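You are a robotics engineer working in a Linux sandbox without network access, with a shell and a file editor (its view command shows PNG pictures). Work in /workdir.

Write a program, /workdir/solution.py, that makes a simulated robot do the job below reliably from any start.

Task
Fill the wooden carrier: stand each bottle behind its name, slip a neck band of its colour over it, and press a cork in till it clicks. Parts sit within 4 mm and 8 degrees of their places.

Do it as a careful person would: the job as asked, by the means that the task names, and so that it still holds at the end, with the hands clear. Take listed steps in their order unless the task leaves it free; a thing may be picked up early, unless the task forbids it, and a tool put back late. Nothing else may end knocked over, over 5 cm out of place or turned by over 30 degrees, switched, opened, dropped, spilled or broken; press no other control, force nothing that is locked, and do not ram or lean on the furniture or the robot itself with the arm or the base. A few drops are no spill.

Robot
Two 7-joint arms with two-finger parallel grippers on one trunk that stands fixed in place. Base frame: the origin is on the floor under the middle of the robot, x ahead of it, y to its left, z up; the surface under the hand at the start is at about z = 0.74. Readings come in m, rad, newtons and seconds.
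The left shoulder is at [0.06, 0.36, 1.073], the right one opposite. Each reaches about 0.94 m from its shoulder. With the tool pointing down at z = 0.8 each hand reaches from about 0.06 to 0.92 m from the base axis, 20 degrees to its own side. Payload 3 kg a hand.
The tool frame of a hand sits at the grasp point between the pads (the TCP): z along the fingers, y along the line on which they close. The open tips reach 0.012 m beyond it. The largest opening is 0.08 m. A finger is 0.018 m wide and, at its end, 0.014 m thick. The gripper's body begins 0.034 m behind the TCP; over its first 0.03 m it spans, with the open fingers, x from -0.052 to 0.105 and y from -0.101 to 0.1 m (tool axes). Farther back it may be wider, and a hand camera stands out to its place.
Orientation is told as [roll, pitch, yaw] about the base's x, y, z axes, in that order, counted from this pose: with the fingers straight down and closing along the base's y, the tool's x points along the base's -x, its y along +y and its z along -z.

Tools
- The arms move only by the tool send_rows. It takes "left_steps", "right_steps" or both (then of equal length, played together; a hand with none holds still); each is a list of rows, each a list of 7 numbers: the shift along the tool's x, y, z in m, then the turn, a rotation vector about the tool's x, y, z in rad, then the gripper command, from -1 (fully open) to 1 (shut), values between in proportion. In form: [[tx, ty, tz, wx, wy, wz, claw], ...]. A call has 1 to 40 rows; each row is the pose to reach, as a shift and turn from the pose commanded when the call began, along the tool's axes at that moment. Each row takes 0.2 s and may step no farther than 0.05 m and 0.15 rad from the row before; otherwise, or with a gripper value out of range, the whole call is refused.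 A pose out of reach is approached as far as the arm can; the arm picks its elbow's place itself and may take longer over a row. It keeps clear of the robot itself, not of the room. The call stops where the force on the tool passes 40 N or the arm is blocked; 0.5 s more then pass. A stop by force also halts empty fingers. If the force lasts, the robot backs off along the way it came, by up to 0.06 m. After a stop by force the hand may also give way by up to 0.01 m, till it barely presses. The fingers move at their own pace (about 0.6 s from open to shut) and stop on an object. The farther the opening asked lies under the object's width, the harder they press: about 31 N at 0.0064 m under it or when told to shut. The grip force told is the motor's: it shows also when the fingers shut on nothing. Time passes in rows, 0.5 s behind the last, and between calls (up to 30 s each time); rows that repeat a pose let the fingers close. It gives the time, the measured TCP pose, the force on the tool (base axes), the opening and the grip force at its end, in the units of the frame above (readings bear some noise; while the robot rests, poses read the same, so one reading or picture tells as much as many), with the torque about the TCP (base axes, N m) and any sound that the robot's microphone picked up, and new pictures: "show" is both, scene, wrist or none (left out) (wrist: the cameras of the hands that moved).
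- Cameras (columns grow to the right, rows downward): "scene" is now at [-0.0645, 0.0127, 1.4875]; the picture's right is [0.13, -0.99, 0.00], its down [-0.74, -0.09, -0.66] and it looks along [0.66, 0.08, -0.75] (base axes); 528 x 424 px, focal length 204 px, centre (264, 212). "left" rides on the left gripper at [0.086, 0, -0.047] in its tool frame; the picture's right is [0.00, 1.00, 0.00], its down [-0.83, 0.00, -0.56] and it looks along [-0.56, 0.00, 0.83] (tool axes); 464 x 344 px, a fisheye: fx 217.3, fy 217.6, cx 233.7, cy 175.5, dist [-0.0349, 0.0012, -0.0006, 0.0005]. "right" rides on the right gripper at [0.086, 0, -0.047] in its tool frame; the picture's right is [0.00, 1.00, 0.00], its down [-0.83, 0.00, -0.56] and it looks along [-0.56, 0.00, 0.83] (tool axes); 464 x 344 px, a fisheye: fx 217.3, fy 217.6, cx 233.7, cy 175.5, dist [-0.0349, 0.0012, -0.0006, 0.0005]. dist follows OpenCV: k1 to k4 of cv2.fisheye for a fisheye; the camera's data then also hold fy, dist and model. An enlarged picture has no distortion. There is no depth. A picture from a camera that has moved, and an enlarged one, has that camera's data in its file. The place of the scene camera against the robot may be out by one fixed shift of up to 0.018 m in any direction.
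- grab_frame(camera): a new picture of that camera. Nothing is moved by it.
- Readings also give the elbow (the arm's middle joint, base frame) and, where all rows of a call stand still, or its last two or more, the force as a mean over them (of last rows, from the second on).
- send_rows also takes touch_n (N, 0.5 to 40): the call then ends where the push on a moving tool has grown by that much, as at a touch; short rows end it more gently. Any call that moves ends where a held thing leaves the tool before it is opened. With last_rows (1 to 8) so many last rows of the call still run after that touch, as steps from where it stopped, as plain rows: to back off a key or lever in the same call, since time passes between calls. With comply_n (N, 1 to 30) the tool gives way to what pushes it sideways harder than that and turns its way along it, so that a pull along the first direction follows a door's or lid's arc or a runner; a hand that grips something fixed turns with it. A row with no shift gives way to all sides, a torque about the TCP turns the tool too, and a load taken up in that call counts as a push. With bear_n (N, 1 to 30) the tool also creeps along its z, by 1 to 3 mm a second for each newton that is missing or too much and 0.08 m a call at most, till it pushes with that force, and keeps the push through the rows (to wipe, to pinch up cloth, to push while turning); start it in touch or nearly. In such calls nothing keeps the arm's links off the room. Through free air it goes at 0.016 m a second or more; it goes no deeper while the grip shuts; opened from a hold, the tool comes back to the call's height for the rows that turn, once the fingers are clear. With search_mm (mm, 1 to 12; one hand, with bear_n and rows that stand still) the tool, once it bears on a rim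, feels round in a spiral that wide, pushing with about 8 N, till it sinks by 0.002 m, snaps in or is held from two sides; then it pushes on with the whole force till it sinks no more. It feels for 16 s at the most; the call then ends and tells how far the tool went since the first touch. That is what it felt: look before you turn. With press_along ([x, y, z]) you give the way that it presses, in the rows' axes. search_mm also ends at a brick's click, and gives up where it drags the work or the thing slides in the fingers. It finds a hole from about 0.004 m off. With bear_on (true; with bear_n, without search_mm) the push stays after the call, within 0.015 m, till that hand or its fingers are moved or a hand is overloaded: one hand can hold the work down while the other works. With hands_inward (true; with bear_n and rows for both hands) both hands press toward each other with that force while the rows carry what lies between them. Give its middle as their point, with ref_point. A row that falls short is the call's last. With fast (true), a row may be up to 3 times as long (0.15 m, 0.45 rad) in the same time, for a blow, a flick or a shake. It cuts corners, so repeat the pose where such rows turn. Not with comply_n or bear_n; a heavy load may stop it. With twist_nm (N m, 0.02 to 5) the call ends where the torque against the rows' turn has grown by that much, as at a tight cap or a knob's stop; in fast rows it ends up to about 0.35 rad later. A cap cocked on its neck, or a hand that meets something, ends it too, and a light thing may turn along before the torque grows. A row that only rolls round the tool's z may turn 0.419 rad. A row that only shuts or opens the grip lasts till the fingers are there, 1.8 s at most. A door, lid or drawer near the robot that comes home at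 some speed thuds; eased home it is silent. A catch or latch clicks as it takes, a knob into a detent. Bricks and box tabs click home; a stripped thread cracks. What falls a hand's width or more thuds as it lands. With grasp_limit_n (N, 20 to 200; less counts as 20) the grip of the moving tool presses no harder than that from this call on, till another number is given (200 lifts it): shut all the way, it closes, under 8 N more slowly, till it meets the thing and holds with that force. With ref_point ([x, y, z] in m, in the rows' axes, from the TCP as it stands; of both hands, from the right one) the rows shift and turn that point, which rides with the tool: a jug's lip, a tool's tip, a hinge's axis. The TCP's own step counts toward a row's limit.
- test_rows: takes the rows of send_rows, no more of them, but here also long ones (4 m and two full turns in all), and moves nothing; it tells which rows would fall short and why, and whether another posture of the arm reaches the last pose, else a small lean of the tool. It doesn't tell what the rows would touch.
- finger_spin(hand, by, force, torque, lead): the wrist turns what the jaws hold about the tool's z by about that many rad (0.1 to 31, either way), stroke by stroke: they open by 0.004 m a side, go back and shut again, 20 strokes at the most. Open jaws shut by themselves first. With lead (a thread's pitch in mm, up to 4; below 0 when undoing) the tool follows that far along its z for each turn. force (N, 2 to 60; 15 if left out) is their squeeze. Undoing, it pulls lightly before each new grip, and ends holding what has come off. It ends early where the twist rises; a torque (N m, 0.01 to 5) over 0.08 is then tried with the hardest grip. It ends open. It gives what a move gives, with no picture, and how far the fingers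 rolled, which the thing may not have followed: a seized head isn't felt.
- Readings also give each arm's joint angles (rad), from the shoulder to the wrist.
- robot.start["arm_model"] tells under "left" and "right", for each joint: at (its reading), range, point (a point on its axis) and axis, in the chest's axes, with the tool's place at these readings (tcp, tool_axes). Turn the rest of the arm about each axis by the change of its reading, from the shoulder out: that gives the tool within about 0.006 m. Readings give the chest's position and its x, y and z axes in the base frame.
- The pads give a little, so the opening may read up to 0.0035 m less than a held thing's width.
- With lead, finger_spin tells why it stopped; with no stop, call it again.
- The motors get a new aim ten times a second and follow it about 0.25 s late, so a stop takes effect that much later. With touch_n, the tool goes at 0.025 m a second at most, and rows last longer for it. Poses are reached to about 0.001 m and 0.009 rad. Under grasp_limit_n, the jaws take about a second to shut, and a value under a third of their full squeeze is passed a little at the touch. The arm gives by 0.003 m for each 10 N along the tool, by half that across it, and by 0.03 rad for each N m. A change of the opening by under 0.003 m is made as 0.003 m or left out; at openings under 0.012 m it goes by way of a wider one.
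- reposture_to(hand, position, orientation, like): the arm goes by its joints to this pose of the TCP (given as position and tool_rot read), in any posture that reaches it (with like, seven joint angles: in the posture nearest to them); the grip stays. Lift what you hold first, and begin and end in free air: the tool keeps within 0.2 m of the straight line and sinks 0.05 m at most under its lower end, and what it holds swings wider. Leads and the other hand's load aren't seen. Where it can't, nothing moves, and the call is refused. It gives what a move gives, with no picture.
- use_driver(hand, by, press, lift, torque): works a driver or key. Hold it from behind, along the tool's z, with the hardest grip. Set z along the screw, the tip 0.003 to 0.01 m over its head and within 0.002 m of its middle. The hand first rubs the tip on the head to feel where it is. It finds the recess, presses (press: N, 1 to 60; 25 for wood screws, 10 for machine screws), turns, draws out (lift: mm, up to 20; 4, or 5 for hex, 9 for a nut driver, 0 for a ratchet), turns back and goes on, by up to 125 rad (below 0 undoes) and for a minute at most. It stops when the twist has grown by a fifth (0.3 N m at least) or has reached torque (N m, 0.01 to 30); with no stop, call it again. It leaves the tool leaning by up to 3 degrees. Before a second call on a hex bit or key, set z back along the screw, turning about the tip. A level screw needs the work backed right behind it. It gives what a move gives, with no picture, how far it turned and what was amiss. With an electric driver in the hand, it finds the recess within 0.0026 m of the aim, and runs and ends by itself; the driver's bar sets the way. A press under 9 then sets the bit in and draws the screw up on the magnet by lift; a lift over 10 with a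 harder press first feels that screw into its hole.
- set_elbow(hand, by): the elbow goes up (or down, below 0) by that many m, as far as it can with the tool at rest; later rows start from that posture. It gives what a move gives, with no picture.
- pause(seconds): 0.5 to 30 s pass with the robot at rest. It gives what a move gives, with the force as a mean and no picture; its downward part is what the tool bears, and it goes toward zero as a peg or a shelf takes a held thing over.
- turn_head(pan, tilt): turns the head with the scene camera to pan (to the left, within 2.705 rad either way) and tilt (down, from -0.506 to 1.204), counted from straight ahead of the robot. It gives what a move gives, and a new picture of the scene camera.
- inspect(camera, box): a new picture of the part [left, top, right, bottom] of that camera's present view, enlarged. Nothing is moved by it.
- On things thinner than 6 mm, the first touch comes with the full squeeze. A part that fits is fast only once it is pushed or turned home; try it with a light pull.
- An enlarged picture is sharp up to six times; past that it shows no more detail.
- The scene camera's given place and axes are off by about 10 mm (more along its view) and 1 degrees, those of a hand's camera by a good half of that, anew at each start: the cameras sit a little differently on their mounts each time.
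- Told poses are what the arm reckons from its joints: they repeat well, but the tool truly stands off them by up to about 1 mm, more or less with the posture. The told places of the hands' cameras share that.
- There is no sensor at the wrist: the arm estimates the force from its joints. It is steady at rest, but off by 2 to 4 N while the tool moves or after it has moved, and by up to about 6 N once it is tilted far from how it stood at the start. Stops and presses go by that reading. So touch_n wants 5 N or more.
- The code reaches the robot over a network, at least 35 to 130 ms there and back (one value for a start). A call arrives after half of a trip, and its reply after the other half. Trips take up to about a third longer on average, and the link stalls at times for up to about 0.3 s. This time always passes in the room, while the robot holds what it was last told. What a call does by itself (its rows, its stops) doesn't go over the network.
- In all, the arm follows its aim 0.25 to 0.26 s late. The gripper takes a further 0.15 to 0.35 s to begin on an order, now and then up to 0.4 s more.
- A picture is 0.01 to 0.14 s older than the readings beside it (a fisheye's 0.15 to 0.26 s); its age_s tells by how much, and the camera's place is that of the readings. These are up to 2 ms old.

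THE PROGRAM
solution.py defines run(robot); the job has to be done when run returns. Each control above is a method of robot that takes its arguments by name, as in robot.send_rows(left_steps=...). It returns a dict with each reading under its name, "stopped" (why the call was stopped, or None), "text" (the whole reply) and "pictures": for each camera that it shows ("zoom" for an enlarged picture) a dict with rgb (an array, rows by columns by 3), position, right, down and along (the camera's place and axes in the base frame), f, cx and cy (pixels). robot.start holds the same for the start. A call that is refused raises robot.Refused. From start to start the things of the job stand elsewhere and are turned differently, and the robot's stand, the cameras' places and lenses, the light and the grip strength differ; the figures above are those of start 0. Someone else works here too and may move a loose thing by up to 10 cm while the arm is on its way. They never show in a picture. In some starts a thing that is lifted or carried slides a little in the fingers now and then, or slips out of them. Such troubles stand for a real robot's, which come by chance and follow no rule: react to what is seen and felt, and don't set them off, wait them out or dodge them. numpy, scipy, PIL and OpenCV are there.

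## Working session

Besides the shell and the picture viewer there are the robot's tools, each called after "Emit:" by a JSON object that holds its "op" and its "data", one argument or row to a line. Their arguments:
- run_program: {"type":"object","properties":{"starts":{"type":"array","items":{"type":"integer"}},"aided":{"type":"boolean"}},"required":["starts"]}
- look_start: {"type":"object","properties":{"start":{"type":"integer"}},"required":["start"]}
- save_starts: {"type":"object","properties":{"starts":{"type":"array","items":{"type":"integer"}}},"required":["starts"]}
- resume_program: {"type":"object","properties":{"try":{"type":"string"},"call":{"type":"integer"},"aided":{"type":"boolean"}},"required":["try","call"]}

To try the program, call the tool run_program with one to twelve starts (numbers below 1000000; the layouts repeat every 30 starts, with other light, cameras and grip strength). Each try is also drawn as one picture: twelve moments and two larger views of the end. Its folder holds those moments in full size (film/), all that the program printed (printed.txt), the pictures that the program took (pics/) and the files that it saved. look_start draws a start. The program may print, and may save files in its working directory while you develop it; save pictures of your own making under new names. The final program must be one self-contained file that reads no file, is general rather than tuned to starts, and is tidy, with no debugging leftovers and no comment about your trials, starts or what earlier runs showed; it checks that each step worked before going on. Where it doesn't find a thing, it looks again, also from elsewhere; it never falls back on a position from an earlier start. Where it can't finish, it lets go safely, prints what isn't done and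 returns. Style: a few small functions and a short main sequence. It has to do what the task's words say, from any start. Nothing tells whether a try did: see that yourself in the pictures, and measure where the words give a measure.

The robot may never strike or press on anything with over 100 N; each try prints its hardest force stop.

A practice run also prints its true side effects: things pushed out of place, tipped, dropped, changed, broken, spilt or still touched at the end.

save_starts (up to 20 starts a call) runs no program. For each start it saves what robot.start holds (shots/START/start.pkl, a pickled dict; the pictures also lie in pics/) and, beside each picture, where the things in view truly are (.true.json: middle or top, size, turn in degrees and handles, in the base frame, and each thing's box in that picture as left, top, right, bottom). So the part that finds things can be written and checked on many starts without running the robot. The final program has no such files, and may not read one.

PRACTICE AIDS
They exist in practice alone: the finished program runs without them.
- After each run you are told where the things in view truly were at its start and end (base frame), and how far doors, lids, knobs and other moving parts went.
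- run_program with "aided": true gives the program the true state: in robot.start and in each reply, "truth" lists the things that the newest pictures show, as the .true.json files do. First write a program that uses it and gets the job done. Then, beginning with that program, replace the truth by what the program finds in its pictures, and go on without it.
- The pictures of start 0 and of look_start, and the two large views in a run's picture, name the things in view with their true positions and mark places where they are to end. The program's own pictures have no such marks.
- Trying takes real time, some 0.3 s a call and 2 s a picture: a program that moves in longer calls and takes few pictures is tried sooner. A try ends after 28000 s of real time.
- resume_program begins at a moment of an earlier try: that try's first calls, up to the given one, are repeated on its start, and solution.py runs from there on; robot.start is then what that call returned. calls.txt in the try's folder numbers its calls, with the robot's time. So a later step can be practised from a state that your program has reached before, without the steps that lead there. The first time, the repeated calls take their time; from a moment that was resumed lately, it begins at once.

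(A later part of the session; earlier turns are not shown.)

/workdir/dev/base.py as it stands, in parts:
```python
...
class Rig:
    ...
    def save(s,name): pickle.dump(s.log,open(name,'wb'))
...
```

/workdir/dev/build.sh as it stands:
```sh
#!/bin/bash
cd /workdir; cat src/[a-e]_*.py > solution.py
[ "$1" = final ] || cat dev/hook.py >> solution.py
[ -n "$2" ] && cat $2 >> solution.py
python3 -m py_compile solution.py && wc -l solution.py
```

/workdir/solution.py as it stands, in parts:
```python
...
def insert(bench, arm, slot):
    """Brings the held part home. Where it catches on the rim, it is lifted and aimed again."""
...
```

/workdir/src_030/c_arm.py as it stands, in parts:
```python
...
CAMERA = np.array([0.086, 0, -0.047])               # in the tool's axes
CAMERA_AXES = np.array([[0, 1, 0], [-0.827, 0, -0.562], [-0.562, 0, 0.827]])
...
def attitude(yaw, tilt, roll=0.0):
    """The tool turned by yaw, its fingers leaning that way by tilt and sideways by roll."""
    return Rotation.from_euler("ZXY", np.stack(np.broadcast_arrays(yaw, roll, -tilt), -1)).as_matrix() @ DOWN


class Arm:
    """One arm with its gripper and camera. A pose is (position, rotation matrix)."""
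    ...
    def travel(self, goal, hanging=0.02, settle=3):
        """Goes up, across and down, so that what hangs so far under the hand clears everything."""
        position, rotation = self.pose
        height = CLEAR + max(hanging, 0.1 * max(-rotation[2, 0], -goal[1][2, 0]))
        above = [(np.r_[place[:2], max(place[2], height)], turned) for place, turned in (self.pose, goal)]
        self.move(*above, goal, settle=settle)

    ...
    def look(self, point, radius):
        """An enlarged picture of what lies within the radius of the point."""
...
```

Emit:
{"op": "run_program", "data": {
  "starts": [20,21,22,23,24,25,26,27,28,29]
}}

```text
start 20: the program ran to its end; ended at 653 s after 348 calls; force stops 0; side effects: none; picture: runs/039_start20/film.png
truly, at the start (base frame, m): wooden carrier middle [0.642, 0.099, 0.767], turned -97.0 degrees; cherry cordial bottle middle [0.655, 0.344, 0.8], turned -77.0 degrees; neck band middle [0.435, -0.032, 0.748], turned 120.0 degrees; cherry cordial bottle middle [0.486, 0.263, 0.8], turned -137.0 degrees; neck band middle [0.515, 0.141, 0.748], turned -101.0 degrees; quince cordial bottle middle [0.822, 0.294, 0.8], turned -92.0 degrees; neck band middle [0.464, 0.079, 0.748], turned 126.0 degrees; quince cordial bottle middle [0.645, 0.269, 0.8], turned -104.0 degrees; neck band middle [0.456, -0.143, 0.748], turned -147.0 degrees; mint cordial bottle middle [0.563, 0.329, 0.8], turned -81.0 degrees; neck band middle [0.583, 0.264, 0.748], turned -75.0 degrees; mint cordial bottle middle [0.716, 0.271, 0.8], turned -77.0 degrees; neck band middle [0.51, -0.036, 0.748], turned -69.0 degrees; cork stopper middle [0.777, -0.148, 0.754], turned -97.0 degrees; cork stopper middle [0.569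, -0.098, 0.754], turned 108.0 degrees; cork stopper middle [0.554, -0.274, 0.754], turned 130.0 degrees
truly, at the end (base frame, m): wooden carrier middle [0.643, 0.099, 0.767], turned -97.0 degrees; cherry cordial bottle middle [0.684, 0.162, 0.811], turned -92.0 degrees; neck band middle [0.684, 0.162, 0.847], turned 119.0 degrees; cherry cordial bottle middle [0.618, 0.171, 0.811], turned -137.0 degrees; neck band middle [0.617, 0.171, 0.847], turned -130.0 degrees; quince cordial bottle middle [0.61, 0.103, 0.811], turned -113.0 degrees; neck band middle [0.611, 0.102, 0.847], turned 116.0 degrees; quince cordial bottle middle [0.676, 0.094, 0.811], turned -119.0 degrees; neck band middle [0.677, 0.093, 0.847], turned -140.0 degrees; mint cordial bottle middle [0.6, 0.036, 0.811], turned -110.0 degrees; neck band middle [0.6, 0.036, 0.847], turned -74.0 degrees; mint cordial bottle middle [0.668, 0.027, 0.811], turned -100.0 degrees; neck band middle [0.668, 0.027, 0.847], turned -99.0 degrees; cork stopper middle [0.6, 0.036, 0.87], turned 18.0 degrees; cork stopper middle [0.61, 0.103, 0.87], turned 118.0 degrees; cork stopper middle [0.684, 0.162, 0.87], turned 160.0 degrees

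start 21: the program ran to its end; ended at 659 s after 357 calls; force stops 0; side effects: none; picture: runs/039_start21/film.png
truly, at the start (base frame, m): wooden carrier middle [0.762, 0.199, 0.767], turned -87.0 degrees; cherry cordial bottle middle [0.766, 0.476, 0.8], turned -81.0 degrees; neck band middle [0.572, 0.057, 0.748], turned -96.0 degrees; cherry cordial bottle middle [0.657, 0.368, 0.8], turned -112.0 degrees; neck band middle [0.618, 0.234, 0.748], turned -115.0 degrees; quince cordial bottle middle [0.927, 0.394, 0.8], turned -53.0 degrees; neck band middle [0.641, 0.177, 0.748], turned -93.0 degrees; quince cordial bottle middle [0.756, 0.363, 0.8], turned -89.0 degrees; neck band middle [0.571, -0.065, 0.748], turned 151.0 degrees; mint cordial bottle middle [0.659, 0.447, 0.8], turned -38.0 degrees; neck band middle [0.555, 0.23, 0.748], turned -118.0 degrees; mint cordial bottle middle [0.836, 0.369, 0.8], turned -90.0 degrees; neck band middle [0.64, 0.111, 0.748], turned -174.0 degrees; cork stopper middle [0.878, 0.222, 0.754], turned 2.0 degrees; cork stopper middle [0.874, -0.078, 0.754], turned 41.0 degrees; cork stopper middle [0.881, 0.155, 0.754], turned -122.0 degrees
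truly, at the end (base frame, m): wooden carrier middle [0.762, 0.199, 0.767], turned -87.0 degrees; cherry cordial bottle middle [0.725, 0.264, 0.811], turned -96.0 degrees; neck band middle [0.794, 0.268, 0.847], turned -103.0 degrees; cherry cordial bottle middle [0.793, 0.268, 0.811], turned -113.0 degrees; neck band middle [0.726, 0.266, 0.847], turned -137.0 degrees; quince cordial bottle middle [0.728, 0.197, 0.811], turned -68.0 degrees; neck band middle [0.728, 0.197, 0.847], turned -123.0 degrees; quince cordial bottle middle [0.796, 0.2, 0.811], turned -104.0 degrees; neck band middle [0.797, 0.2, 0.847], turned 151.0 degrees; mint cordial bottle middle [0.731, 0.13, 0.811], turned -68.0 degrees; neck band middle [0.797, 0.133, 0.847], turned -133.0 degrees; mint cordial bottle middle [0.798, 0.132, 0.811], turned -104.0 degrees; neck band middle [0.731, 0.13, 0.847], turned 133.0 degrees; cork stopper middle [0.731, 0.13, 0.87], turned 160.0 degrees; cork stopper middle [0.725, 0.264, 0.87], turned 12.0 degrees; cork stopper middle [0.796, 0.2, 0.87], turned 28.0 degrees

start 22: the program ran to its end; ended at 772 s after 436 calls; force stops 0; side effects: none; picture: runs/039_start22/film.png
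truly, at the start (base frame, m): wooden carrier middle [0.754, 0.152, 0.767], turned -87.0 degrees; cherry cordial bottle middle [0.761, 0.413, 0.8], turned -61.0 degrees; neck band middle [0.622, -0.052, 0.748], turned 28.0 degrees; cherry cordial bottle middle [0.667, 0.326, 0.8], turned -108.0 degrees; neck band middle [0.593, 0.192, 0.748], turned -96.0 degrees; quince cordial bottle middle [0.877, 0.424, 0.8], turned -157.0 degrees; neck band middle [0.626, 0.126, 0.748], turned -92.0 degrees; quince cordial bottle middle [0.765, 0.331, 0.8], turned -107.0 degrees; neck band middle [0.596, -0.112, 0.748], turned 80.0 degrees; mint cordial bottle middle [0.659, 0.407, 0.8], turned -95.0 degrees; neck band middle [0.605, 0.28, 0.748], turned -91.0 degrees; mint cordial bottle middle [0.84, 0.326, 0.8], turned -85.0 degrees; neck band middle [0.623, 0.015, 0.748], turned -94.0 degrees; cork stopper middle [0.925, 0.221, 0.754], turned 124.0 degrees; cork stopper middle [0.817, -0.26, 0.754], turned -90.0 degrees; cork stopper middle [0.55, 0.131, 0.754], turned -70.0 degrees
truly, at the end (base frame, m): wooden carrier middle [0.753, 0.152, 0.767], turned -87.0 degrees; cherry cordial bottle middle [0.784, 0.221, 0.811], turned -83.0 degrees; neck band middle [0.715, 0.218, 0.847], turned 28.0 degrees; cherry cordial bottle middle [0.716, 0.218, 0.811], turned -122.0 degrees; neck band middle [0.785, 0.22, 0.847], turned -110.0 degrees; quince cordial bottle middle [0.72, 0.15, 0.811], turned -180.0 degrees; neck band middle [0.72, 0.149, 0.847], turned -121.0 degrees; quince cordial bottle middle [0.787, 0.154, 0.811], turned -129.0 degrees; neck band middle [0.788, 0.154, 0.847], turned 111.0 degrees; mint cordial bottle middle [0.723, 0.081, 0.811], turned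 -125.0 degrees; neck band middle [0.793, 0.085, 0.847], turned -115.0 degrees; mint cordial bottle middle [0.791, 0.085, 0.811], turned -109.0 degrees; neck band middle [0.724, 0.081, 0.847], turned -11.0 degrees; cork stopper middle [0.787, 0.154, 0.87], turned -108.0 degrees; cork stopper middle [0.72, 0.15, 0.87], turned -53.0 degrees; cork stopper middle [0.723, 0.081, 0.87], turned -68.0 degrees
Setback: the cork does not go into its place

start 23: the program ran to its end; ended at 683 s after 365 calls; force stops 0; side effects: none; picture: runs/039_start23/film.png
truly, at the start (base frame, m): wooden carrier middle [0.645, 0.05, 0.767], turned -90.0 degrees; cherry cordial bottle middle [0.663, 0.333, 0.8], turned -85.0 degrees; neck band middle [0.495, -0.109, 0.748], turned -93.0 degrees; cherry cordial bottle middle [0.452, 0.099, 0.8], turned -137.0 degrees; neck band middle [0.465, 0.019, 0.748], turned -89.0 degrees; quince cordial bottle middle [0.799, 0.31, 0.8], turned -59.0 degrees; neck band middle [0.522, 0.056, 0.748], turned -87.0 degrees; quince cordial bottle middle [0.661, 0.256, 0.8], turned -167.0 degrees; neck band middle [0.544, -0.252, 0.748], turned -147.0 degrees; mint cordial bottle middle [0.445, 0.198, 0.8], turned -95.0 degrees; neck band middle [0.556, 0.239, 0.748], turned -69.0 degrees; mint cordial bottle middle [0.806, 0.177, 0.8], turned -80.0 degrees; neck band middle [0.525, -0.016, 0.748], turned -66.0 degrees; cork stopper middle [0.442, -0.092, 0.754], turned -6.0 degrees; cork stopper middle [0.45, -0.296, 0.754], turned 151.0 degrees; cork stopper middle [0.777, -0.007, 0.754], turned -161.0 degrees
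truly, at the end (base frame, m): wooden carrier middle [0.648, 0.052, 0.767], turned -90.0 degrees; cherry cordial bottle middle [0.681, 0.121, 0.811], turned -106.0 degrees; neck band middle [0.612, 0.12, 0.847], turned -77.0 degrees; cherry cordial bottle middle [0.613, 0.12, 0.811], turned -130.0 degrees; neck band middle [0.68, 0.119, 0.847], turned -88.0 degrees; quince cordial bottle middle [0.614, 0.052, 0.811], turned -82.0 degrees; neck band middle [0.682, 0.051, 0.847], turned -125.0 degrees; quince cordial bottle middle [0.682, 0.052, 0.811], turned 171.0 degrees; neck band middle [0.615, 0.052, 0.847], turned -124.0 degrees; mint cordial bottle middle [0.683, -0.016, 0.811], turned -103.0 degrees; neck band middle [0.683, -0.018, 0.847], turned -77.0 degrees; mint cordial bottle middle [0.615, -0.016, 0.811], turned -103.0 degrees; neck band middle [0.616, -0.017, 0.847], turned -96.0 degrees; cork stopper middle [0.615, -0.016, 0.87], turned -14.0 degrees; cork stopper middle [0.681, 0.121, 0.87], turned 180.0 degrees; cork stopper middle [0.614, 0.052, 0.87], turned 162.0 degrees

start 24: the program ran to its end; ended at 590 s after 337 calls; force stops 0; side effects: none; picture: runs/039_start24/film.png
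truly, at the start (base frame, m): wooden carrier middle [0.695, 0.2, 0.767], turned -90.0 degrees; cherry cordial bottle middle [0.713, 0.506, 0.8], turned -73.0 degrees; neck band middle [0.574, 0.036, 0.748], turned -60.0 degrees; cherry cordial bottle middle [0.609, 0.359, 0.8], turned -88.0 degrees; neck band middle [0.537, 0.242, 0.748], turned -65.0 degrees; quince cordial bottle middle [0.858, 0.441, 0.8], turned -110.0 degrees; neck band middle [0.544, 0.183, 0.748], turned -100.0 degrees; quince cordial bottle middle [0.706, 0.41, 0.8], turned -85.0 degrees; neck band middle [0.539, -0.04, 0.748], turned -178.0 degrees; mint cordial bottle middle [0.594, 0.472, 0.8], turned 146.0 degrees; neck band middle [0.573, 0.303, 0.748], turned -94.0 degrees; mint cordial bottle middle [0.845, 0.355, 0.8], turned -84.0 degrees; neck band middle [0.552, 0.127, 0.748], turned -19.0 degrees; cork stopper middle [0.643, -0.153, 0.754], turned 135.0 degrees; cork stopper middle [0.482, -0.015, 0.754], turned 101.0 degrees; cork stopper middle [0.782, -0.062, 0.754], turned 180.0 degrees
truly, at the end (base frame, m): wooden carrier middle [0.695, 0.2, 0.767], turned -90.0 degrees; cherry cordial bottle middle [0.661, 0.269, 0.811], turned -94.0 degrees; neck band middle [0.73, 0.267, 0.847], turned -98.0 degrees; cherry cordial bottle middle [0.729, 0.268, 0.811], turned -96.0 degrees; neck band middle [0.662, 0.268, 0.847], turned -88.0 degrees; quince cordial bottle middle [0.662, 0.2, 0.811], turned -132.0 degrees; neck band middle [0.663, 0.2, 0.847], turned -107.0 degrees; quince cordial bottle middle [0.729, 0.201, 0.811], turned -115.0 degrees; neck band middle [0.729, 0.201, 0.847], turned -179.0 degrees; mint cordial bottle middle [0.729, 0.131, 0.811], turned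 109.0 degrees; neck band middle [0.73, 0.131, 0.847], turned -94.0 degrees; mint cordial bottle middle [0.662, 0.133, 0.811], turned -106.0 degrees; neck band middle [0.662, 0.132, 0.847], turned -34.0 degrees; cork stopper middle [0.662, 0.133, 0.87], turned -179.0 degrees; cork stopper middle [0.729, 0.268, 0.87], turned 110.0 degrees; cork stopper middle [0.662, 0.2, 0.87], turned -142.0 degrees

start 25: the program ran to its end; ended at 564 s after 318 calls; force stops 0; side effects: none; picture: runs/039_start25/film.png
truly, at the start (base frame, m): wooden carrier middle [0.71, 0.139, 0.767], turned -92.0 degrees; cherry cordial bottle middle [0.702, 0.429, 0.8], turned -74.0 degrees; neck band middle [0.579, -0.003, 0.748], turned -82.0 degrees; cherry cordial bottle middle [0.547, 0.317, 0.8], turned -132.0 degrees; neck band middle [0.551, 0.185, 0.748], turned -83.0 degrees; quince cordial bottle middle [0.803, 0.395, 0.8], turned -179.0 degrees; neck band middle [0.584, 0.129, 0.748], turned -70.0 degrees; quince cordial bottle middle [0.695, 0.32, 0.8], turned -102.0 degrees; neck band middle [0.589, -0.12, 0.748], turned 57.0 degrees; mint cordial bottle middle [0.61, 0.4, 0.8], turned -28.0 degrees; neck band middle [0.632, 0.315, 0.748], turned 95.0 degrees; mint cordial bottle middle [0.784, 0.309, 0.8], turned -105.0 degrees; neck band middle [0.514, 0.083, 0.748], turned -93.0 degrees; cork stopper middle [0.516, -0.041, 0.754], turned -108.0 degrees; cork stopper middle [0.816, -0.192, 0.754], turned 52.0 degrees; cork stopper middle [0.455, 0.194, 0.754], turned 150.0 degrees
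truly, at the end (base frame, m): wooden carrier middle [0.71, 0.139, 0.767], turned -92.0 degrees; cherry cordial bottle middle [0.747, 0.205, 0.811], turned -90.0 degrees; neck band middle [0.679, 0.207, 0.847], turned -112.0 degrees; cherry cordial bottle middle [0.679, 0.208, 0.811], turned -132.0 degrees; neck band middle [0.746, 0.205, 0.847], turned -98.0 degrees; quince cordial bottle middle [0.745, 0.137, 0.811], turned 159.0 degrees; neck band middle [0.678, 0.14, 0.847], turned -102.0 degrees; quince cordial bottle middle [0.677, 0.14, 0.811], turned -125.0 degrees; neck band middle [0.746, 0.138, 0.847], turned 57.0 degrees; mint cordial bottle middle [0.742, 0.07, 0.811], turned -58.0 degrees; neck band middle [0.674, 0.072, 0.847], turned 88.0 degrees; mint cordial bottle middle [0.674, 0.072, 0.811], turned -135.0 degrees; neck band middle [0.743, 0.07, 0.847], turned -94.0 degrees; cork stopper middle [0.745, 0.137, 0.87], turned -101.0 degrees; cork stopper middle [0.677, 0.14, 0.87], turned 75.0 degrees; cork stopper middle [0.742, 0.07, 0.87], turned 149.0 degrees

start 26: the program ran to its end; ended at 601 s after 335 calls; force stops 0; side effects: none; picture: runs/039_start26/film.png
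truly, at the start (base frame, m): wooden carrier middle [0.685, 0.047, 0.767], turned -88.0 degrees; cherry cordial bottle middle [0.718, 0.325, 0.8], turned -76.0 degrees; neck band middle [0.503, -0.081, 0.748], turned -72.0 degrees; cherry cordial bottle middle [0.63, 0.222, 0.8], turned -132.0 degrees; neck band middle [0.557, 0.078, 0.748], turned -114.0 degrees; quince cordial bottle middle [0.811, 0.346, 0.8], turned 48.0 degrees; neck band middle [0.552, 0.007, 0.748], turned -88.0 degrees; quince cordial bottle middle [0.717, 0.242, 0.8], turned -91.0 degrees; neck band middle [0.556, -0.139, 0.748], turned -69.0 degrees; mint cordial bottle middle [0.641, 0.336, 0.8], turned -84.0 degrees; neck band middle [0.526, 0.165, 0.748], turned -53.0 degrees; mint cordial bottle middle [0.874, 0.149, 0.8], turned -76.0 degrees; neck band middle [0.567, -0.045, 0.748], turned -90.0 degrees; cork stopper middle [0.531, -0.254, 0.754], turned -126.0 degrees; cork stopper middle [0.618, -0.163, 0.754], turned 146.0 degrees; cork stopper middle [0.834, -0.052, 0.754], turned -133.0 degrees
truly, at the end (base frame, m): wooden carrier middle [0.685, 0.047, 0.767], turned -88.0 degrees; cherry cordial bottle middle [0.649, 0.113, 0.811], turned -99.0 degrees; neck band middle [0.719, 0.116, 0.847], turned -72.0 degrees; cherry cordial bottle middle [0.718, 0.116, 0.811], turned -140.0 degrees; neck band middle [0.65, 0.113, 0.847], turned -144.0 degrees; quince cordial bottle middle [0.719, 0.049, 0.811], turned 26.0 degrees; neck band middle [0.653, 0.045, 0.847], turned -119.0 degrees; quince cordial bottle middle [0.652, 0.045, 0.811], turned -113.0 degrees; neck band middle [0.72, 0.048, 0.847], turned -32.0 degrees; mint cordial bottle middle [0.722, -0.02, 0.811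], turned -113.0 degrees; neck band middle [0.721, -0.02, 0.847], turned -60.0 degrees; mint cordial bottle middle [0.654, -0.022, 0.811], turned -92.0 degrees; neck band middle [0.656, -0.022, 0.847], turned -112.0 degrees; cork stopper middle [0.718, 0.116, 0.87], turned -104.0 degrees; cork stopper middle [0.652, 0.045, 0.87], turned 173.0 degrees; cork stopper middle [0.649, 0.113, 0.87], turned -126.0 degrees
Setback: the cork is not where it was
Setback: the cork is not where it was

start 27: the program ran to its end; ended at 593 s after 340 calls; force stops 0; side effects: none; picture: runs/039_start27/film.png
truly, at the start (base frame, m): wooden carrier middle [0.7, 0.009, 0.767], turned -90.0 degrees; cherry cordial bottle middle [0.703, 0.249, 0.8], turned -70.0 degrees; neck band middle [0.585, -0.154, 0.748], turned -128.0 degrees; cherry cordial bottle middle [0.625, 0.173, 0.8], turned -115.0 degrees; neck band middle [0.541, 0.04, 0.748], turned -92.0 degrees; quince cordial bottle middle [0.852, 0.183, 0.8], turned -87.0 degrees; neck band middle [0.53, -0.027, 0.748], turned -96.0 degrees; quince cordial bottle middle [0.703, 0.173, 0.8], turned -100.0 degrees; neck band middle [0.477, -0.161, 0.748], turned -108.0 degrees; mint cordial bottle middle [0.626, 0.287, 0.8], turned -72.0 degrees; neck band middle [0.548, 0.143, 0.748], turned -84.0 degrees; mint cordial bottle middle [0.79, 0.21, 0.8], turned -93.0 degrees; neck band middle [0.554, -0.09, 0.748], turned -136.0 degrees; cork stopper middle [0.798, -0.224, 0.754], turned -60.0 degrees; cork stopper middle [0.83, 0.033, 0.754], turned 145.0 degrees; cork stopper middle [0.72, -0.359, 0.754], turned -135.0 degrees
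truly, at the end (base frame, m): wooden carrier middle [0.7, 0.009, 0.767], turned -90.0 degrees; cherry cordial bottle middle [0.734, 0.078, 0.811], turned -85.0 degrees; neck band middle [0.735, 0.078, 0.847], turned -165.0 degrees; cherry cordial bottle middle [0.666, 0.078, 0.811], turned -123.0 degrees; neck band middle [0.667, 0.077, 0.847], turned -99.0 degrees; quince cordial bottle middle [0.666, 0.009, 0.811], turned -102.0 degrees; neck band middle [0.667, 0.008, 0.847], turned -96.0 degrees; quince cordial bottle middle [0.733, 0.008, 0.811], turned -115.0 degrees; neck band middle [0.733, 0.009, 0.847], turned -93.0 degrees; mint cordial bottle middle [0.734, -0.06, 0.811], turned -95.0 degrees; neck band middle [0.734, -0.061, 0.847], turned -99.0 degrees; mint cordial bottle middle [0.666, -0.059, 0.811], turned -116.0 degrees; neck band middle [0.666, -0.06, 0.847], turned -158.0 degrees; cork stopper middle [0.666, -0.059, 0.87], turned -37.0 degrees; cork stopper middle [0.734, -0.06, 0.87], turned -73.0 degrees; cork stopper middle [0.666, 0.078, 0.87], turned -150.0 degrees

start 28: the program ran to its end; ended at 603 s after 327 calls; force stops 0; side effects: none; picture: runs/039_start28/film.png
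truly, at the start (base frame, m): wooden carrier middle [0.717, 0.157, 0.767], turned -91.0 degrees; cherry cordial bottle middle [0.699, 0.392, 0.8], turned -74.0 degrees; neck band middle [0.499, 0.109, 0.748], turned -69.0 degrees; cherry cordial bottle middle [0.625, 0.323, 0.8], turned -115.0 degrees; neck band middle [0.589, 0.173, 0.748], turned -98.0 degrees; quince cordial bottle middle [0.843, 0.359, 0.8], turned -83.0 degrees; neck band middle [0.564, 0.108, 0.748], turned -88.0 degrees; quince cordial bottle middle [0.703, 0.323, 0.8], turned -100.0 degrees; neck band middle [0.442, -0.09, 0.748], turned 167.0 degrees; mint cordial bottle middle [0.602, 0.442, 0.8], turned -88.0 degrees; neck band middle [0.544, 0.275, 0.748], turned -102.0 degrees; mint cordial bottle middle [0.772, 0.377, 0.8], turned -98.0 degrees; neck band middle [0.597, -0.02, 0.748], turned -94.0 degrees; cork stopper middle [0.816, -0.095, 0.754], turned 30.0 degrees; cork stopper middle [0.502, -0.038, 0.754], turned 8.0 degrees; cork stopper middle [0.476, 0.168, 0.754], turned 60.0 degrees
truly, at the end (base frame, m): wooden carrier middle [0.717, 0.157, 0.767], turned -91.0 degrees; cherry cordial bottle middle [0.753, 0.223, 0.811], turned -81.0 degrees; neck band middle [0.752, 0.223, 0.847], turned -77.0 degrees; cherry cordial bottle middle [0.684, 0.225, 0.811], turned -115.0 degrees; neck band middle [0.684, 0.225, 0.847], turned -128.0 degrees; quince cordial bottle middle [0.683, 0.157, 0.811], turned -105.0 degrees; neck band middle [0.684, 0.157, 0.847], turned -133.0 degrees; quince cordial bottle middle [0.751, 0.156, 0.811], turned -122.0 degrees; neck band middle [0.752, 0.158, 0.847], turned -178.0 degrees; mint cordial bottle middle [0.75, 0.089, 0.811], turned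 -118.0 degrees; neck band middle [0.751, 0.089, 0.847], turned -124.0 degrees; mint cordial bottle middle [0.683, 0.089, 0.811], turned -122.0 degrees; neck band middle [0.683, 0.089, 0.847], turned -124.0 degrees; cork stopper middle [0.683, 0.157, 0.87], turned 45.0 degrees; cork stopper middle [0.683, 0.089, 0.87], turned 31.0 degrees; cork stopper middle [0.75, 0.089, 0.87], turned 60.0 degrees

start 29: the program ran to its end; ended at 620 s after 344 calls; force stops 0; side effects: none; picture: runs/039_start29/film.png
truly, at the start (base frame, m): wooden carrier middle [0.745, 0.1, 0.767], turned -90.0 degrees; cherry cordial bottle middle [0.759, 0.367, 0.8], turned -76.0 degrees; neck band middle [0.549, -0.049, 0.748], turned -85.0 degrees; cherry cordial bottle middle [0.672, 0.268, 0.8], turned -113.0 degrees; neck band middle [0.616, 0.122, 0.748], turned -92.0 degrees; quince cordial bottle middle [0.912, 0.316, 0.8], turned -120.0 degrees; neck band middle [0.627, 0.068, 0.748], turned -94.0 degrees; quince cordial bottle middle [0.744, 0.261, 0.8], turned -102.0 degrees; neck band middle [0.618, -0.101, 0.748], turned -99.0 degrees; mint cordial bottle middle [0.596, 0.297, 0.8], turned -96.0 degrees; neck band middle [0.549, 0.175, 0.748], turned 87.0 degrees; mint cordial bottle middle [0.899, 0.194, 0.8], turned -88.0 degrees; neck band middle [0.623, -0.001, 0.748], turned 153.0 degrees; cork stopper middle [0.696, -0.26, 0.754], turned 115.0 degrees; cork stopper middle [0.883, 0.097, 0.754], turned 49.0 degrees; cork stopper middle [0.559, 0.114, 0.754], turned -136.0 degrees
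truly, at the end (base frame, m): wooden carrier middle [0.747, 0.102, 0.767], turned -89.0 degrees; cherry cordial bottle middle [0.78, 0.17, 0.811], turned -92.0 degrees; neck band middle [0.781, 0.17, 0.847], turned -85.0 degrees; cherry cordial bottle middle [0.712, 0.17, 0.811], turned -129.0 degrees; neck band middle [0.711, 0.17, 0.847], turned -122.0 degrees; quince cordial bottle middle [0.713, 0.102, 0.811], turned -142.0 degrees; neck band middle [0.713, 0.102, 0.847], turned -102.0 degrees; quince cordial bottle middle [0.781, 0.102, 0.811], turned -117.0 degrees; neck band middle [0.782, 0.101, 0.847], turned -76.0 degrees; mint cordial bottle middle [0.782, 0.033, 0.811], turned -111.0 degrees; neck band middle [0.783, 0.033, 0.847], turned 79.0 degrees; mint cordial bottle middle [0.714, 0.033, 0.811], turned -104.0 degrees; neck band middle [0.714, 0.033, 0.847], turned 93.0 degrees; cork stopper middle [0.713, 0.102, 0.87], turned 107.0 degrees; cork stopper middle [0.782, 0.033, 0.87], turned 58.0 degrees; cork stopper middle [0.78, 0.17, 0.87], turned -144.0 degrees
```

```bash
cd /workdir; md5sum solution.py; ls runs/039_start20 runs/039_start20/film; for s in 20 21 22 23 24 25 26 27 28 29; do echo "== $s"; cat runs/039_start$s/printed.txt; done; python3 -c "
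from PIL import Image
import glob
for f in sorted(glob.glob('runs/039_start20/film/*'))+['runs/039_start20/film.png']:
    try: print(f, Image.open(f).size)
    except Exception as e: print(f,e)
"; head -30 runs/039_start20/calls.txt
```

```text
1dc07a6cc7a2be0ea7eafc74d8bb4738  solution.py
runs/039_start20:
calls.txt
film
film.png
pics
printed.txt
solution.py

runs/039_start20/film:
00_0s.png
01_27s.png
02_53s.png
03_93s.png
04_140s.png
05_181s.png
06_229s.png
07_287s.png
08_355s.png
09_441s.png
10_546s.png
11_653s.png
== 20
== 21
== 22
Setback: the cork does not go into its place
== 23
== 24
== 25
== 26
Setback: the cork is not where it was
Setback: the cork is not where it was
== 27
== 28
== 29
runs/039_start20/film/00_0s.png (640, 400)
runs/039_start20/film/01_27s.png (640, 400)
runs/039_start20/film/02_53s.png (640, 400)
runs/039_start20/film/03_93s.png (640, 400)
runs/039_start20/film/04_140s.png (640, 400)
runs/039_start20/film/05_181s.png (640, 400)
runs/039_start20/film/06_229s.png (640, 400)
runs/039_start20/film/07_287s.png (640, 400)
runs/039_start20/film/08_355s.png (640, 400)
runs/039_start20/film/09_441s.png (640, 400)
runs/039_start20/film/10_546s.png (640, 400)
runs/039_start20/film/11_653s.png (640, 400)
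runs/039_start20/film.png (1280, 1000)
1 3.0 s send_rows
2 3.8 s reposture_to
3 7.2 s send_rows
4 7.3 s inspect
5 11.6 s send_rows
6 11.7 s inspect
7 14.5 s send_rows
8 14.6 s inspect
9 19.9 s send_rows
10 19.9 s inspect
11 22.8 s send_rows
12 22.9 s inspect
13 26.8 s send_rows
14 26.9 s inspect
15 30.0 s send_rows
16 30.1 s inspect
17 33.5 s send_rows
18 33.6 s inspect
19 36.4 s send_rows
20 36.5 s inspect
21 39.3 s send_rows
22 40.3 s reposture_to
23 45.5 s send_rows
24 45.6 s inspect
25 50.0 s send_rows
26 50.1 s inspect
27 53.0 s send_rows
28 53.1 s inspect
29 58.3 s send_rows
30 58.4 s inspect
```

View /workdir/runs/039_start22/film.png

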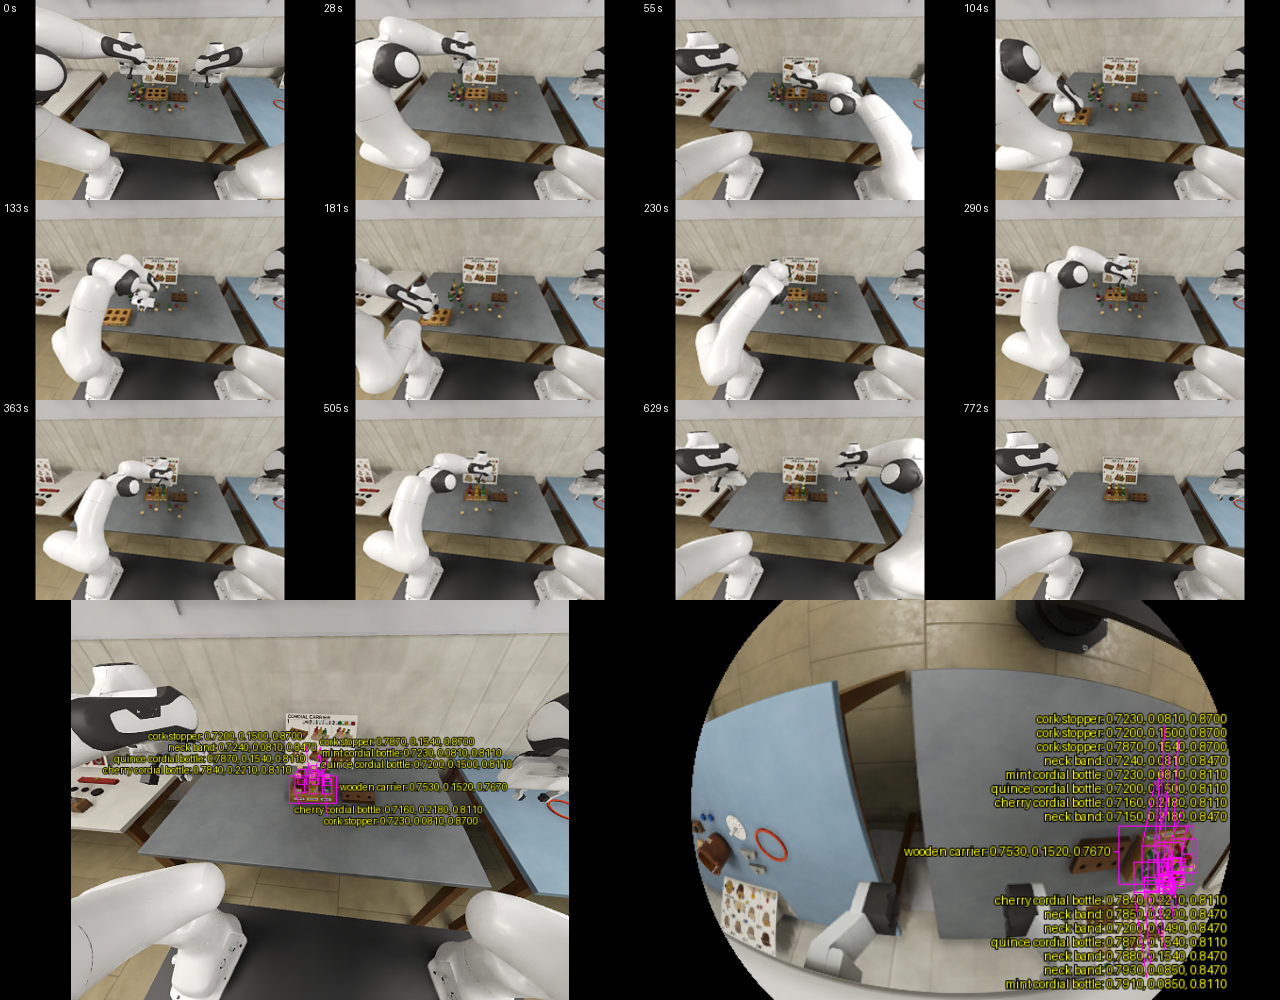

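```bash
cd /workdir; for s in 20 21 22 23 24 25 26 27 28 29; do echo -n "$s: "; tail -1 runs/039_start$s/calls.txt; done; python3 - <<'E'
import json,glob
f=sorted(glob.glob('shots/*/pics/*scene*.true.json'))[0]
print(f); print(open(f).read()[:700])
E
cat > dev/_inspect.py <<'E'


def run(robot):
    from PIL import Image
    reply = robot.grab_frame(camera="scene")
    truth = reply["truth"]
    things = truth if isinstance(truth, list) else next(v for v in truth.values() if isinstance(v, list))
    carrier = next(t for t in things if "carrier" in str(t.get("name", t)))
    middle = np.array(carrier.get("middle") or carrier.get("top"), float)
    arm = Arm(robot, "left")
    arm.reading = robot.pause(seconds=0.5)
    point = np.r_[middle[:2], 0.82]
    shots = []
    for twist, tilt in ((0.0, 0.0), (0.0, 0.9)):
        try:
            if tilt:
                rotation = attitude(0, 1.35)
            else:
                rotation = attitude(0, 0.0)
            distance = 0.26
            pose = point - rotation @ (CAMERA + distance * CAMERA_AXES[2]), rotation
            if tilt:
                rotation = attitude(0, 0.45)
                pose = point - rotation @ (CAMERA + distance * CAMERA_AXES[2]), rotation
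            arm.travel(pose)
            shots.append(arm.look(point, 0.14).picture["rgb"])
        except Exception as error:
            print("look failed", error)
    for index, rgb in enumerate(shots):
        Image.fromarray(rgb).save(f"end_{index}.png")
E
dev/build.sh final dev/_inspect.py; ls runs/039_start22/pics | wc -l
```

```text
20: 348 652.9 s reposture_to
21: 357 658.6 s reposture_to
22: 436 771.5 s reposture_to
23: 365 683.4 s reposture_to
24: 337 590.2 s reposture_to
25: 318 564.0 s reposture_to
26: 335 601.1 s reposture_to
27: 340 592.9 s reposture_to
28: 327 602.5 s reposture_to
29: 344 620.2 s reposture_to
shots/0/pics/000_scene.true.json
{"time_s": 0.0, "things": [{"name": "wooden carrier", "centre": [0.732, 0.094, 0.767], "size": [0.236, 0.156, 0.055], "yaw": -85.0, "tilt": 0, "foot_top_z": [0.74, 0.795], "box": [236, 172, 285, 201]}, {"name": "cherry cordial bottle", "centre": [0.705, 0.353, 0.8], "size": [0.044, 0.044, 0.121], "yaw": -68.0, "tilt": 0, "foot_top_z": [0.74, 0.861], "box": [204, 169, 215, 192]}, {"name": "neck band", "centre": [0.601, -0.054, 0.748], "size": [0.034, 0.034, 0.016], "yaw": -67.0, "tilt": 0, "foot_top_z": [0.74, 0.756], "box": [285, 206, 292, 214]}, {"name": "cherry cordial bottle", "centre": [0.568, 0.274, 0.8], "size": [0.044, 0.044, 0.121], "yaw": -106.0, "tilt": 0, "foot_top_z": [0.74, 0.86
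1371 solution.py
328
```

```bash
cd /workdir; cat > dev/_inspect.py <<'E'


def run(robot):
    from PIL import Image
    truth = robot.grab_frame(camera="scene")["truth"]
    things = truth if isinstance(truth, list) else truth["things"]
    middle = next(t for t in things if "carrier" in t["name"])["centre"]
    arm = Arm(robot, "left")
    arm.reading = robot.pause(seconds=0.5)
    point = np.r_[middle[:2], 0.82]
    for index, (tilt, distance) in enumerate(((1.0, 0.3), (1.35, 0.3))):
        try:
            rotation = attitude(0, tilt)
            pose = point - rotation @ (CAMERA + distance * CAMERA_AXES[2]), rotation
            print(pose[0])
            arm.travel(pose)
            Image.fromarray(arm.look(point, 0.14).picture["rgb"]).save(f"end_{index}.png")
        except Exception as error:
            print("look failed", error)
E
python3 - <<'E'
import sys; sys.path.insert(0,'/workdir')
import solution as s, numpy as np
for t in (0,0.5,1.0,1.35):
    R=s.attitude(0,t); print(t, R@s.CAMERA_AXES[2], np.array([0.75,0.15,0.82])-R@(s.CAMERA+0.3*s.CAMERA_AXES[2]))
E
```

```text
0 [ 0.562  0.    -0.827] [0.6674 0.15   1.0211]
0.5 [ 0.88968632  0.         -0.45632363] [0.5810992 0.15      0.9568813]
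1.0 [0.9995464  0.         0.02607669] [0.53615121 0.15       0.85914929]
1.35 [0.93000498 0.         0.367238  ] [0.53569208 0.15       0.7834475 ]
```

```bash
cd /workdir; sed -i 's/((1.0, 0.3), (1.35, 0.3))/((-0.1, 0.3), (0.5, 0.3))/; /print(pose\[0\])/d' dev/_inspect.py; dev/build.sh final dev/_inspect.py
```

```text
1359 solution.py
```

Emit:
{"op": "resume_program", "data": {
  "try": "039_start22",
  "call": 436,
  "aided": true
}}

```text
start 22: the program ran to its end; ended at 781 s after 6 calls; force stops 0; side effects: none; picture: runs/040_start22/film.png
truly, at the start (base frame, m): wooden carrier middle [0.754, 0.152, 0.767], turned -87.0 degrees; cherry cordial bottle middle [0.761, 0.413, 0.8], turned -61.0 degrees; neck band middle [0.622, -0.052, 0.748], turned 28.0 degrees; cherry cordial bottle middle [0.667, 0.326, 0.8], turned -108.0 degrees; neck band middle [0.593, 0.192, 0.748], turned -96.0 degrees; quince cordial bottle middle [0.877, 0.424, 0.8], turned -157.0 degrees; neck band middle [0.626, 0.126, 0.748], turned -92.0 degrees; quince cordial bottle middle [0.765, 0.331, 0.8], turned -107.0 degrees; neck band middle [0.596, -0.112, 0.748], turned 80.0 degrees; mint cordial bottle middle [0.659, 0.407, 0.8], turned -95.0 degrees; neck band middle [0.605, 0.28, 0.748], turned -91.0 degrees; mint cordial bottle middle [0.84, 0.326, 0.8], turned -85.0 degrees; neck band middle [0.623, 0.015, 0.748], turned -94.0 degrees; cork stopper middle [0.925, 0.221, 0.754], turned 124.0 degrees; cork stopper middle [0.817, -0.26, 0.754], turned -90.0 degrees; cork stopper middle [0.55, 0.131, 0.754], turned -70.0 degrees
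truly, at the end (base frame, m): wooden carrier middle [0.753, 0.152, 0.767], turned -87.0 degrees; cherry cordial bottle middle [0.784, 0.221, 0.811], turned -83.0 degrees; neck band middle [0.715, 0.218, 0.847], turned 28.0 degrees; cherry cordial bottle middle [0.716, 0.218, 0.811], turned -122.0 degrees; neck band middle [0.785, 0.22, 0.847], turned -110.0 degrees; quince cordial bottle middle [0.72, 0.15, 0.811], turned -180.0 degrees; neck band middle [0.72, 0.149, 0.847], turned -121.0 degrees; quince cordial bottle middle [0.787, 0.154, 0.811], turned -129.0 degrees; neck band middle [0.788, 0.154, 0.847], turned 111.0 degrees; mint cordial bottle middle [0.723, 0.081, 0.811], turned -125.0 degrees; neck band middle [0.793, 0.085, 0.847], turned -115.0 degrees; mint cordial bottle middle [0.791, 0.085, 0.811], turned -109.0 degrees; neck band middle [0.724, 0.081, 0.847], turned -11.0 degrees; cork stopper middle [0.787, 0.154, 0.87], turned -108.0 degrees; cork stopper middle [0.72, 0.15, 0.87], turned -53.0 degrees; cork stopper middle [0.723, 0.081, 0.87], turned -68.0 degrees
```

```bash
cd /workdir; ls runs/040_start22; python3 - <<'E'
from PIL import Image
a=[Image.open(f'/workdir/runs/040_start22/end_{i}.png') for i in (0,1)]
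print([x.size for x in a])
m=Image.new('RGB',(sum(x.width for x in a),max(x.height for x in a)))
x=0
for i in a: m.paste(i,(x,0)); x+=i.width
m.save('/workdir/dev/m.png')
E
```

```text
calls.txt
end_0.png
end_1.png
film
film.png
pics
printed.txt
solution.py
[(464, 464), (464, 464)]
```

View /workdir/dev/m.png

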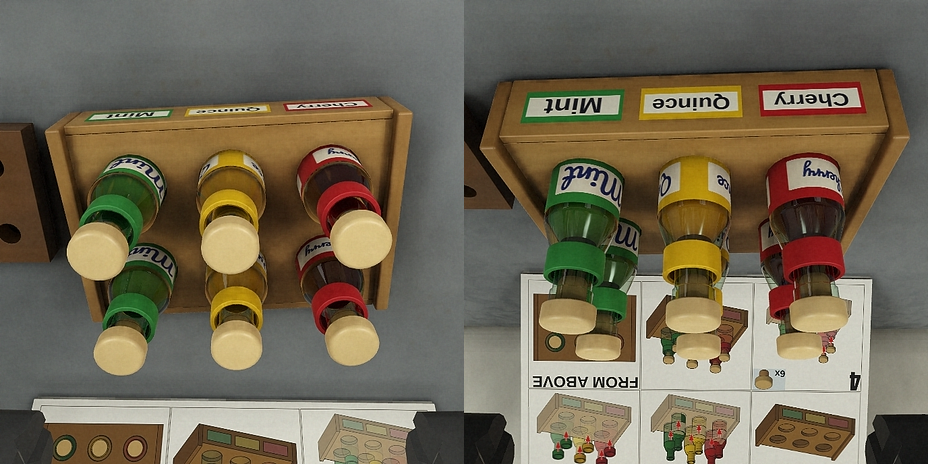

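Emit:
{"op": "resume_program", "data": {
  "try": "039_start20",
  "call": 348,
  "aided": true
}}

```text
start 20: the program ran to its end; ended at 662 s after 6 calls; force stops 0; side effects: none; picture: runs/041_start20/film.png
truly, at the start (base frame, m): wooden carrier middle [0.642, 0.099, 0.767], turned -97.0 degrees; cherry cordial bottle middle [0.655, 0.344, 0.8], turned -77.0 degrees; neck band middle [0.435, -0.032, 0.748], turned 120.0 degrees; cherry cordial bottle middle [0.486, 0.263, 0.8], turned -137.0 degrees; neck band middle [0.515, 0.141, 0.748], turned -101.0 degrees; quince cordial bottle middle [0.822, 0.294, 0.8], turned -92.0 degrees; neck band middle [0.464, 0.079, 0.748], turned 126.0 degrees; quince cordial bottle middle [0.645, 0.269, 0.8], turned -104.0 degrees; neck band middle [0.456, -0.143, 0.748], turned -147.0 degrees; mint cordial bottle middle [0.563, 0.329, 0.8], turned -81.0 degrees; neck band middle [0.583, 0.264, 0.748], turned -75.0 degrees; mint cordial bottle middle [0.716, 0.271, 0.8], turned -77.0 degrees; neck band middle [0.51, -0.036, 0.748], turned -69.0 degrees; cork stopper middle [0.777, -0.148, 0.754], turned -97.0 degrees; cork stopper middle [0.569, -0.098, 0.754], turned 108.0 degrees; cork stopper middle [0.554, -0.274, 0.754], turned 130.0 degrees
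truly, at the end (base frame, m): wooden carrier middle [0.643, 0.099, 0.767], turned -97.0 degrees; cherry cordial bottle middle [0.684, 0.162, 0.811], turned -92.0 degrees; neck band middle [0.684, 0.162, 0.847], turned 119.0 degrees; cherry cordial bottle middle [0.618, 0.171, 0.811], turned -137.0 degrees; neck band middle [0.617, 0.171, 0.847], turned -130.0 degrees; quince cordial bottle middle [0.61, 0.103, 0.811], turned -113.0 degrees; neck band middle [0.611, 0.102, 0.847], turned 116.0 degrees; quince cordial bottle middle [0.676, 0.094, 0.811], turned -119.0 degrees; neck band middle [0.677, 0.093, 0.847], turned -140.0 degrees; mint cordial bottle middle [0.6, 0.036, 0.811], turned -110.0 degrees; neck band middle [0.6, 0.036, 0.847], turned -74.0 degrees; mint cordial bottle middle [0.668, 0.027, 0.811], turned -100.0 degrees; neck band middle [0.668, 0.027, 0.847], turned -99.0 degrees; cork stopper middle [0.6, 0.036, 0.87], turned 18.0 degrees; cork stopper middle [0.61, 0.103, 0.87], turned 118.0 degrees; cork stopper middle [0.684, 0.162, 0.87], turned 160.0 degrees
```

Emit:
{"op": "resume_program", "data": {
  "try": "039_start21",
  "call": 357,
  "aided": true
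}}

```text
start 21: the program ran to its end; ended at 668 s after 6 calls; force stops 0; side effects: none; picture: runs/042_start21/film.png
truly, at the start (base frame, m): wooden carrier middle [0.762, 0.199, 0.767], turned -87.0 degrees; cherry cordial bottle middle [0.766, 0.476, 0.8], turned -81.0 degrees; neck band middle [0.572, 0.057, 0.748], turned -96.0 degrees; cherry cordial bottle middle [0.657, 0.368, 0.8], turned -112.0 degrees; neck band middle [0.618, 0.234, 0.748], turned -115.0 degrees; quince cordial bottle middle [0.927, 0.394, 0.8], turned -53.0 degrees; neck band middle [0.641, 0.177, 0.748], turned -93.0 degrees; quince cordial bottle middle [0.756, 0.363, 0.8], turned -89.0 degrees; neck band middle [0.571, -0.065, 0.748], turned 151.0 degrees; mint cordial bottle middle [0.659, 0.447, 0.8], turned -38.0 degrees; neck band middle [0.555, 0.23, 0.748], turned -118.0 degrees; mint cordial bottle middle [0.836, 0.369, 0.8], turned -90.0 degrees; neck band middle [0.64, 0.111, 0.748], turned -174.0 degrees; cork stopper middle [0.878, 0.222, 0.754], turned 2.0 degrees; cork stopper middle [0.874, -0.078, 0.754], turned 41.0 degrees; cork stopper middle [0.881, 0.155, 0.754], turned -122.0 degrees
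truly, at the end (base frame, m): wooden carrier middle [0.762, 0.199, 0.767], turned -87.0 degrees; cherry cordial bottle middle [0.725, 0.264, 0.811], turned -96.0 degrees; neck band middle [0.794, 0.268, 0.847], turned -103.0 degrees; cherry cordial bottle middle [0.793, 0.268, 0.811], turned -113.0 degrees; neck band middle [0.726, 0.266, 0.847], turned -137.0 degrees; quince cordial bottle middle [0.728, 0.197, 0.811], turned -68.0 degrees; neck band middle [0.728, 0.197, 0.847], turned -123.0 degrees; quince cordial bottle middle [0.796, 0.2, 0.811], turned -104.0 degrees; neck band middle [0.797, 0.2, 0.847], turned 151.0 degrees; mint cordial bottle middle [0.731, 0.13, 0.811], turned -68.0 degrees; neck band middle [0.797, 0.133, 0.847], turned -133.0 degrees; mint cordial bottle middle [0.798, 0.132, 0.811], turned -104.0 degrees; neck band middle [0.731, 0.13, 0.847], turned 133.0 degrees; cork stopper middle [0.731, 0.13, 0.87], turned 160.0 degrees; cork stopper middle [0.725, 0.264, 0.87], turned 12.0 degrees; cork stopper middle [0.796, 0.2, 0.87], turned 28.0 degrees
```

Emit:
{"op": "resume_program", "data": {
  "try": "039_start23",
  "call": 365,
  "aided": true
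}}

```text
start 23: the program ran to its end; ended at 693 s after 6 calls; force stops 0; side effects: none; picture: runs/043_start23/film.png
truly, at the start (base frame, m): wooden carrier middle [0.645, 0.05, 0.767], turned -90.0 degrees; cherry cordial bottle middle [0.663, 0.333, 0.8], turned -85.0 degrees; neck band middle [0.495, -0.109, 0.748], turned -93.0 degrees; cherry cordial bottle middle [0.452, 0.099, 0.8], turned -137.0 degrees; neck band middle [0.465, 0.019, 0.748], turned -89.0 degrees; quince cordial bottle middle [0.799, 0.31, 0.8], turned -59.0 degrees; neck band middle [0.522, 0.056, 0.748], turned -87.0 degrees; quince cordial bottle middle [0.661, 0.256, 0.8], turned -167.0 degrees; neck band middle [0.544, -0.252, 0.748], turned -147.0 degrees; mint cordial bottle middle [0.445, 0.198, 0.8], turned -95.0 degrees; neck band middle [0.556, 0.239, 0.748], turned -69.0 degrees; mint cordial bottle middle [0.806, 0.177, 0.8], turned -80.0 degrees; neck band middle [0.525, -0.016, 0.748], turned -66.0 degrees; cork stopper middle [0.442, -0.092, 0.754], turned -6.0 degrees; cork stopper middle [0.45, -0.296, 0.754], turned 151.0 degrees; cork stopper middle [0.777, -0.007, 0.754], turned -161.0 degrees
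truly, at the end (base frame, m): wooden carrier middle [0.648, 0.052, 0.767], turned -90.0 degrees; cherry cordial bottle middle [0.681, 0.121, 0.811], turned -106.0 degrees; neck band middle [0.612, 0.12, 0.847], turned -77.0 degrees; cherry cordial bottle middle [0.613, 0.12, 0.811], turned -130.0 degrees; neck band middle [0.68, 0.119, 0.847], turned -88.0 degrees; quince cordial bottle middle [0.614, 0.052, 0.811], turned -82.0 degrees; neck band middle [0.682, 0.051, 0.847], turned -125.0 degrees; quince cordial bottle middle [0.682, 0.052, 0.811], turned 171.0 degrees; neck band middle [0.615, 0.052, 0.847], turned -124.0 degrees; mint cordial bottle middle [0.683, -0.016, 0.811], turned -103.0 degrees; neck band middle [0.683, -0.018, 0.847], turned -77.0 degrees; mint cordial bottle middle [0.615, -0.016, 0.811], turned -103.0 degrees; neck band middle [0.616, -0.017, 0.847], turned -96.0 degrees; cork stopper middle [0.615, -0.016, 0.87], turned -14.0 degrees; cork stopper middle [0.681, 0.121, 0.87], turned 180.0 degrees; cork stopper middle [0.614, 0.052, 0.87], turned 162.0 degrees
```

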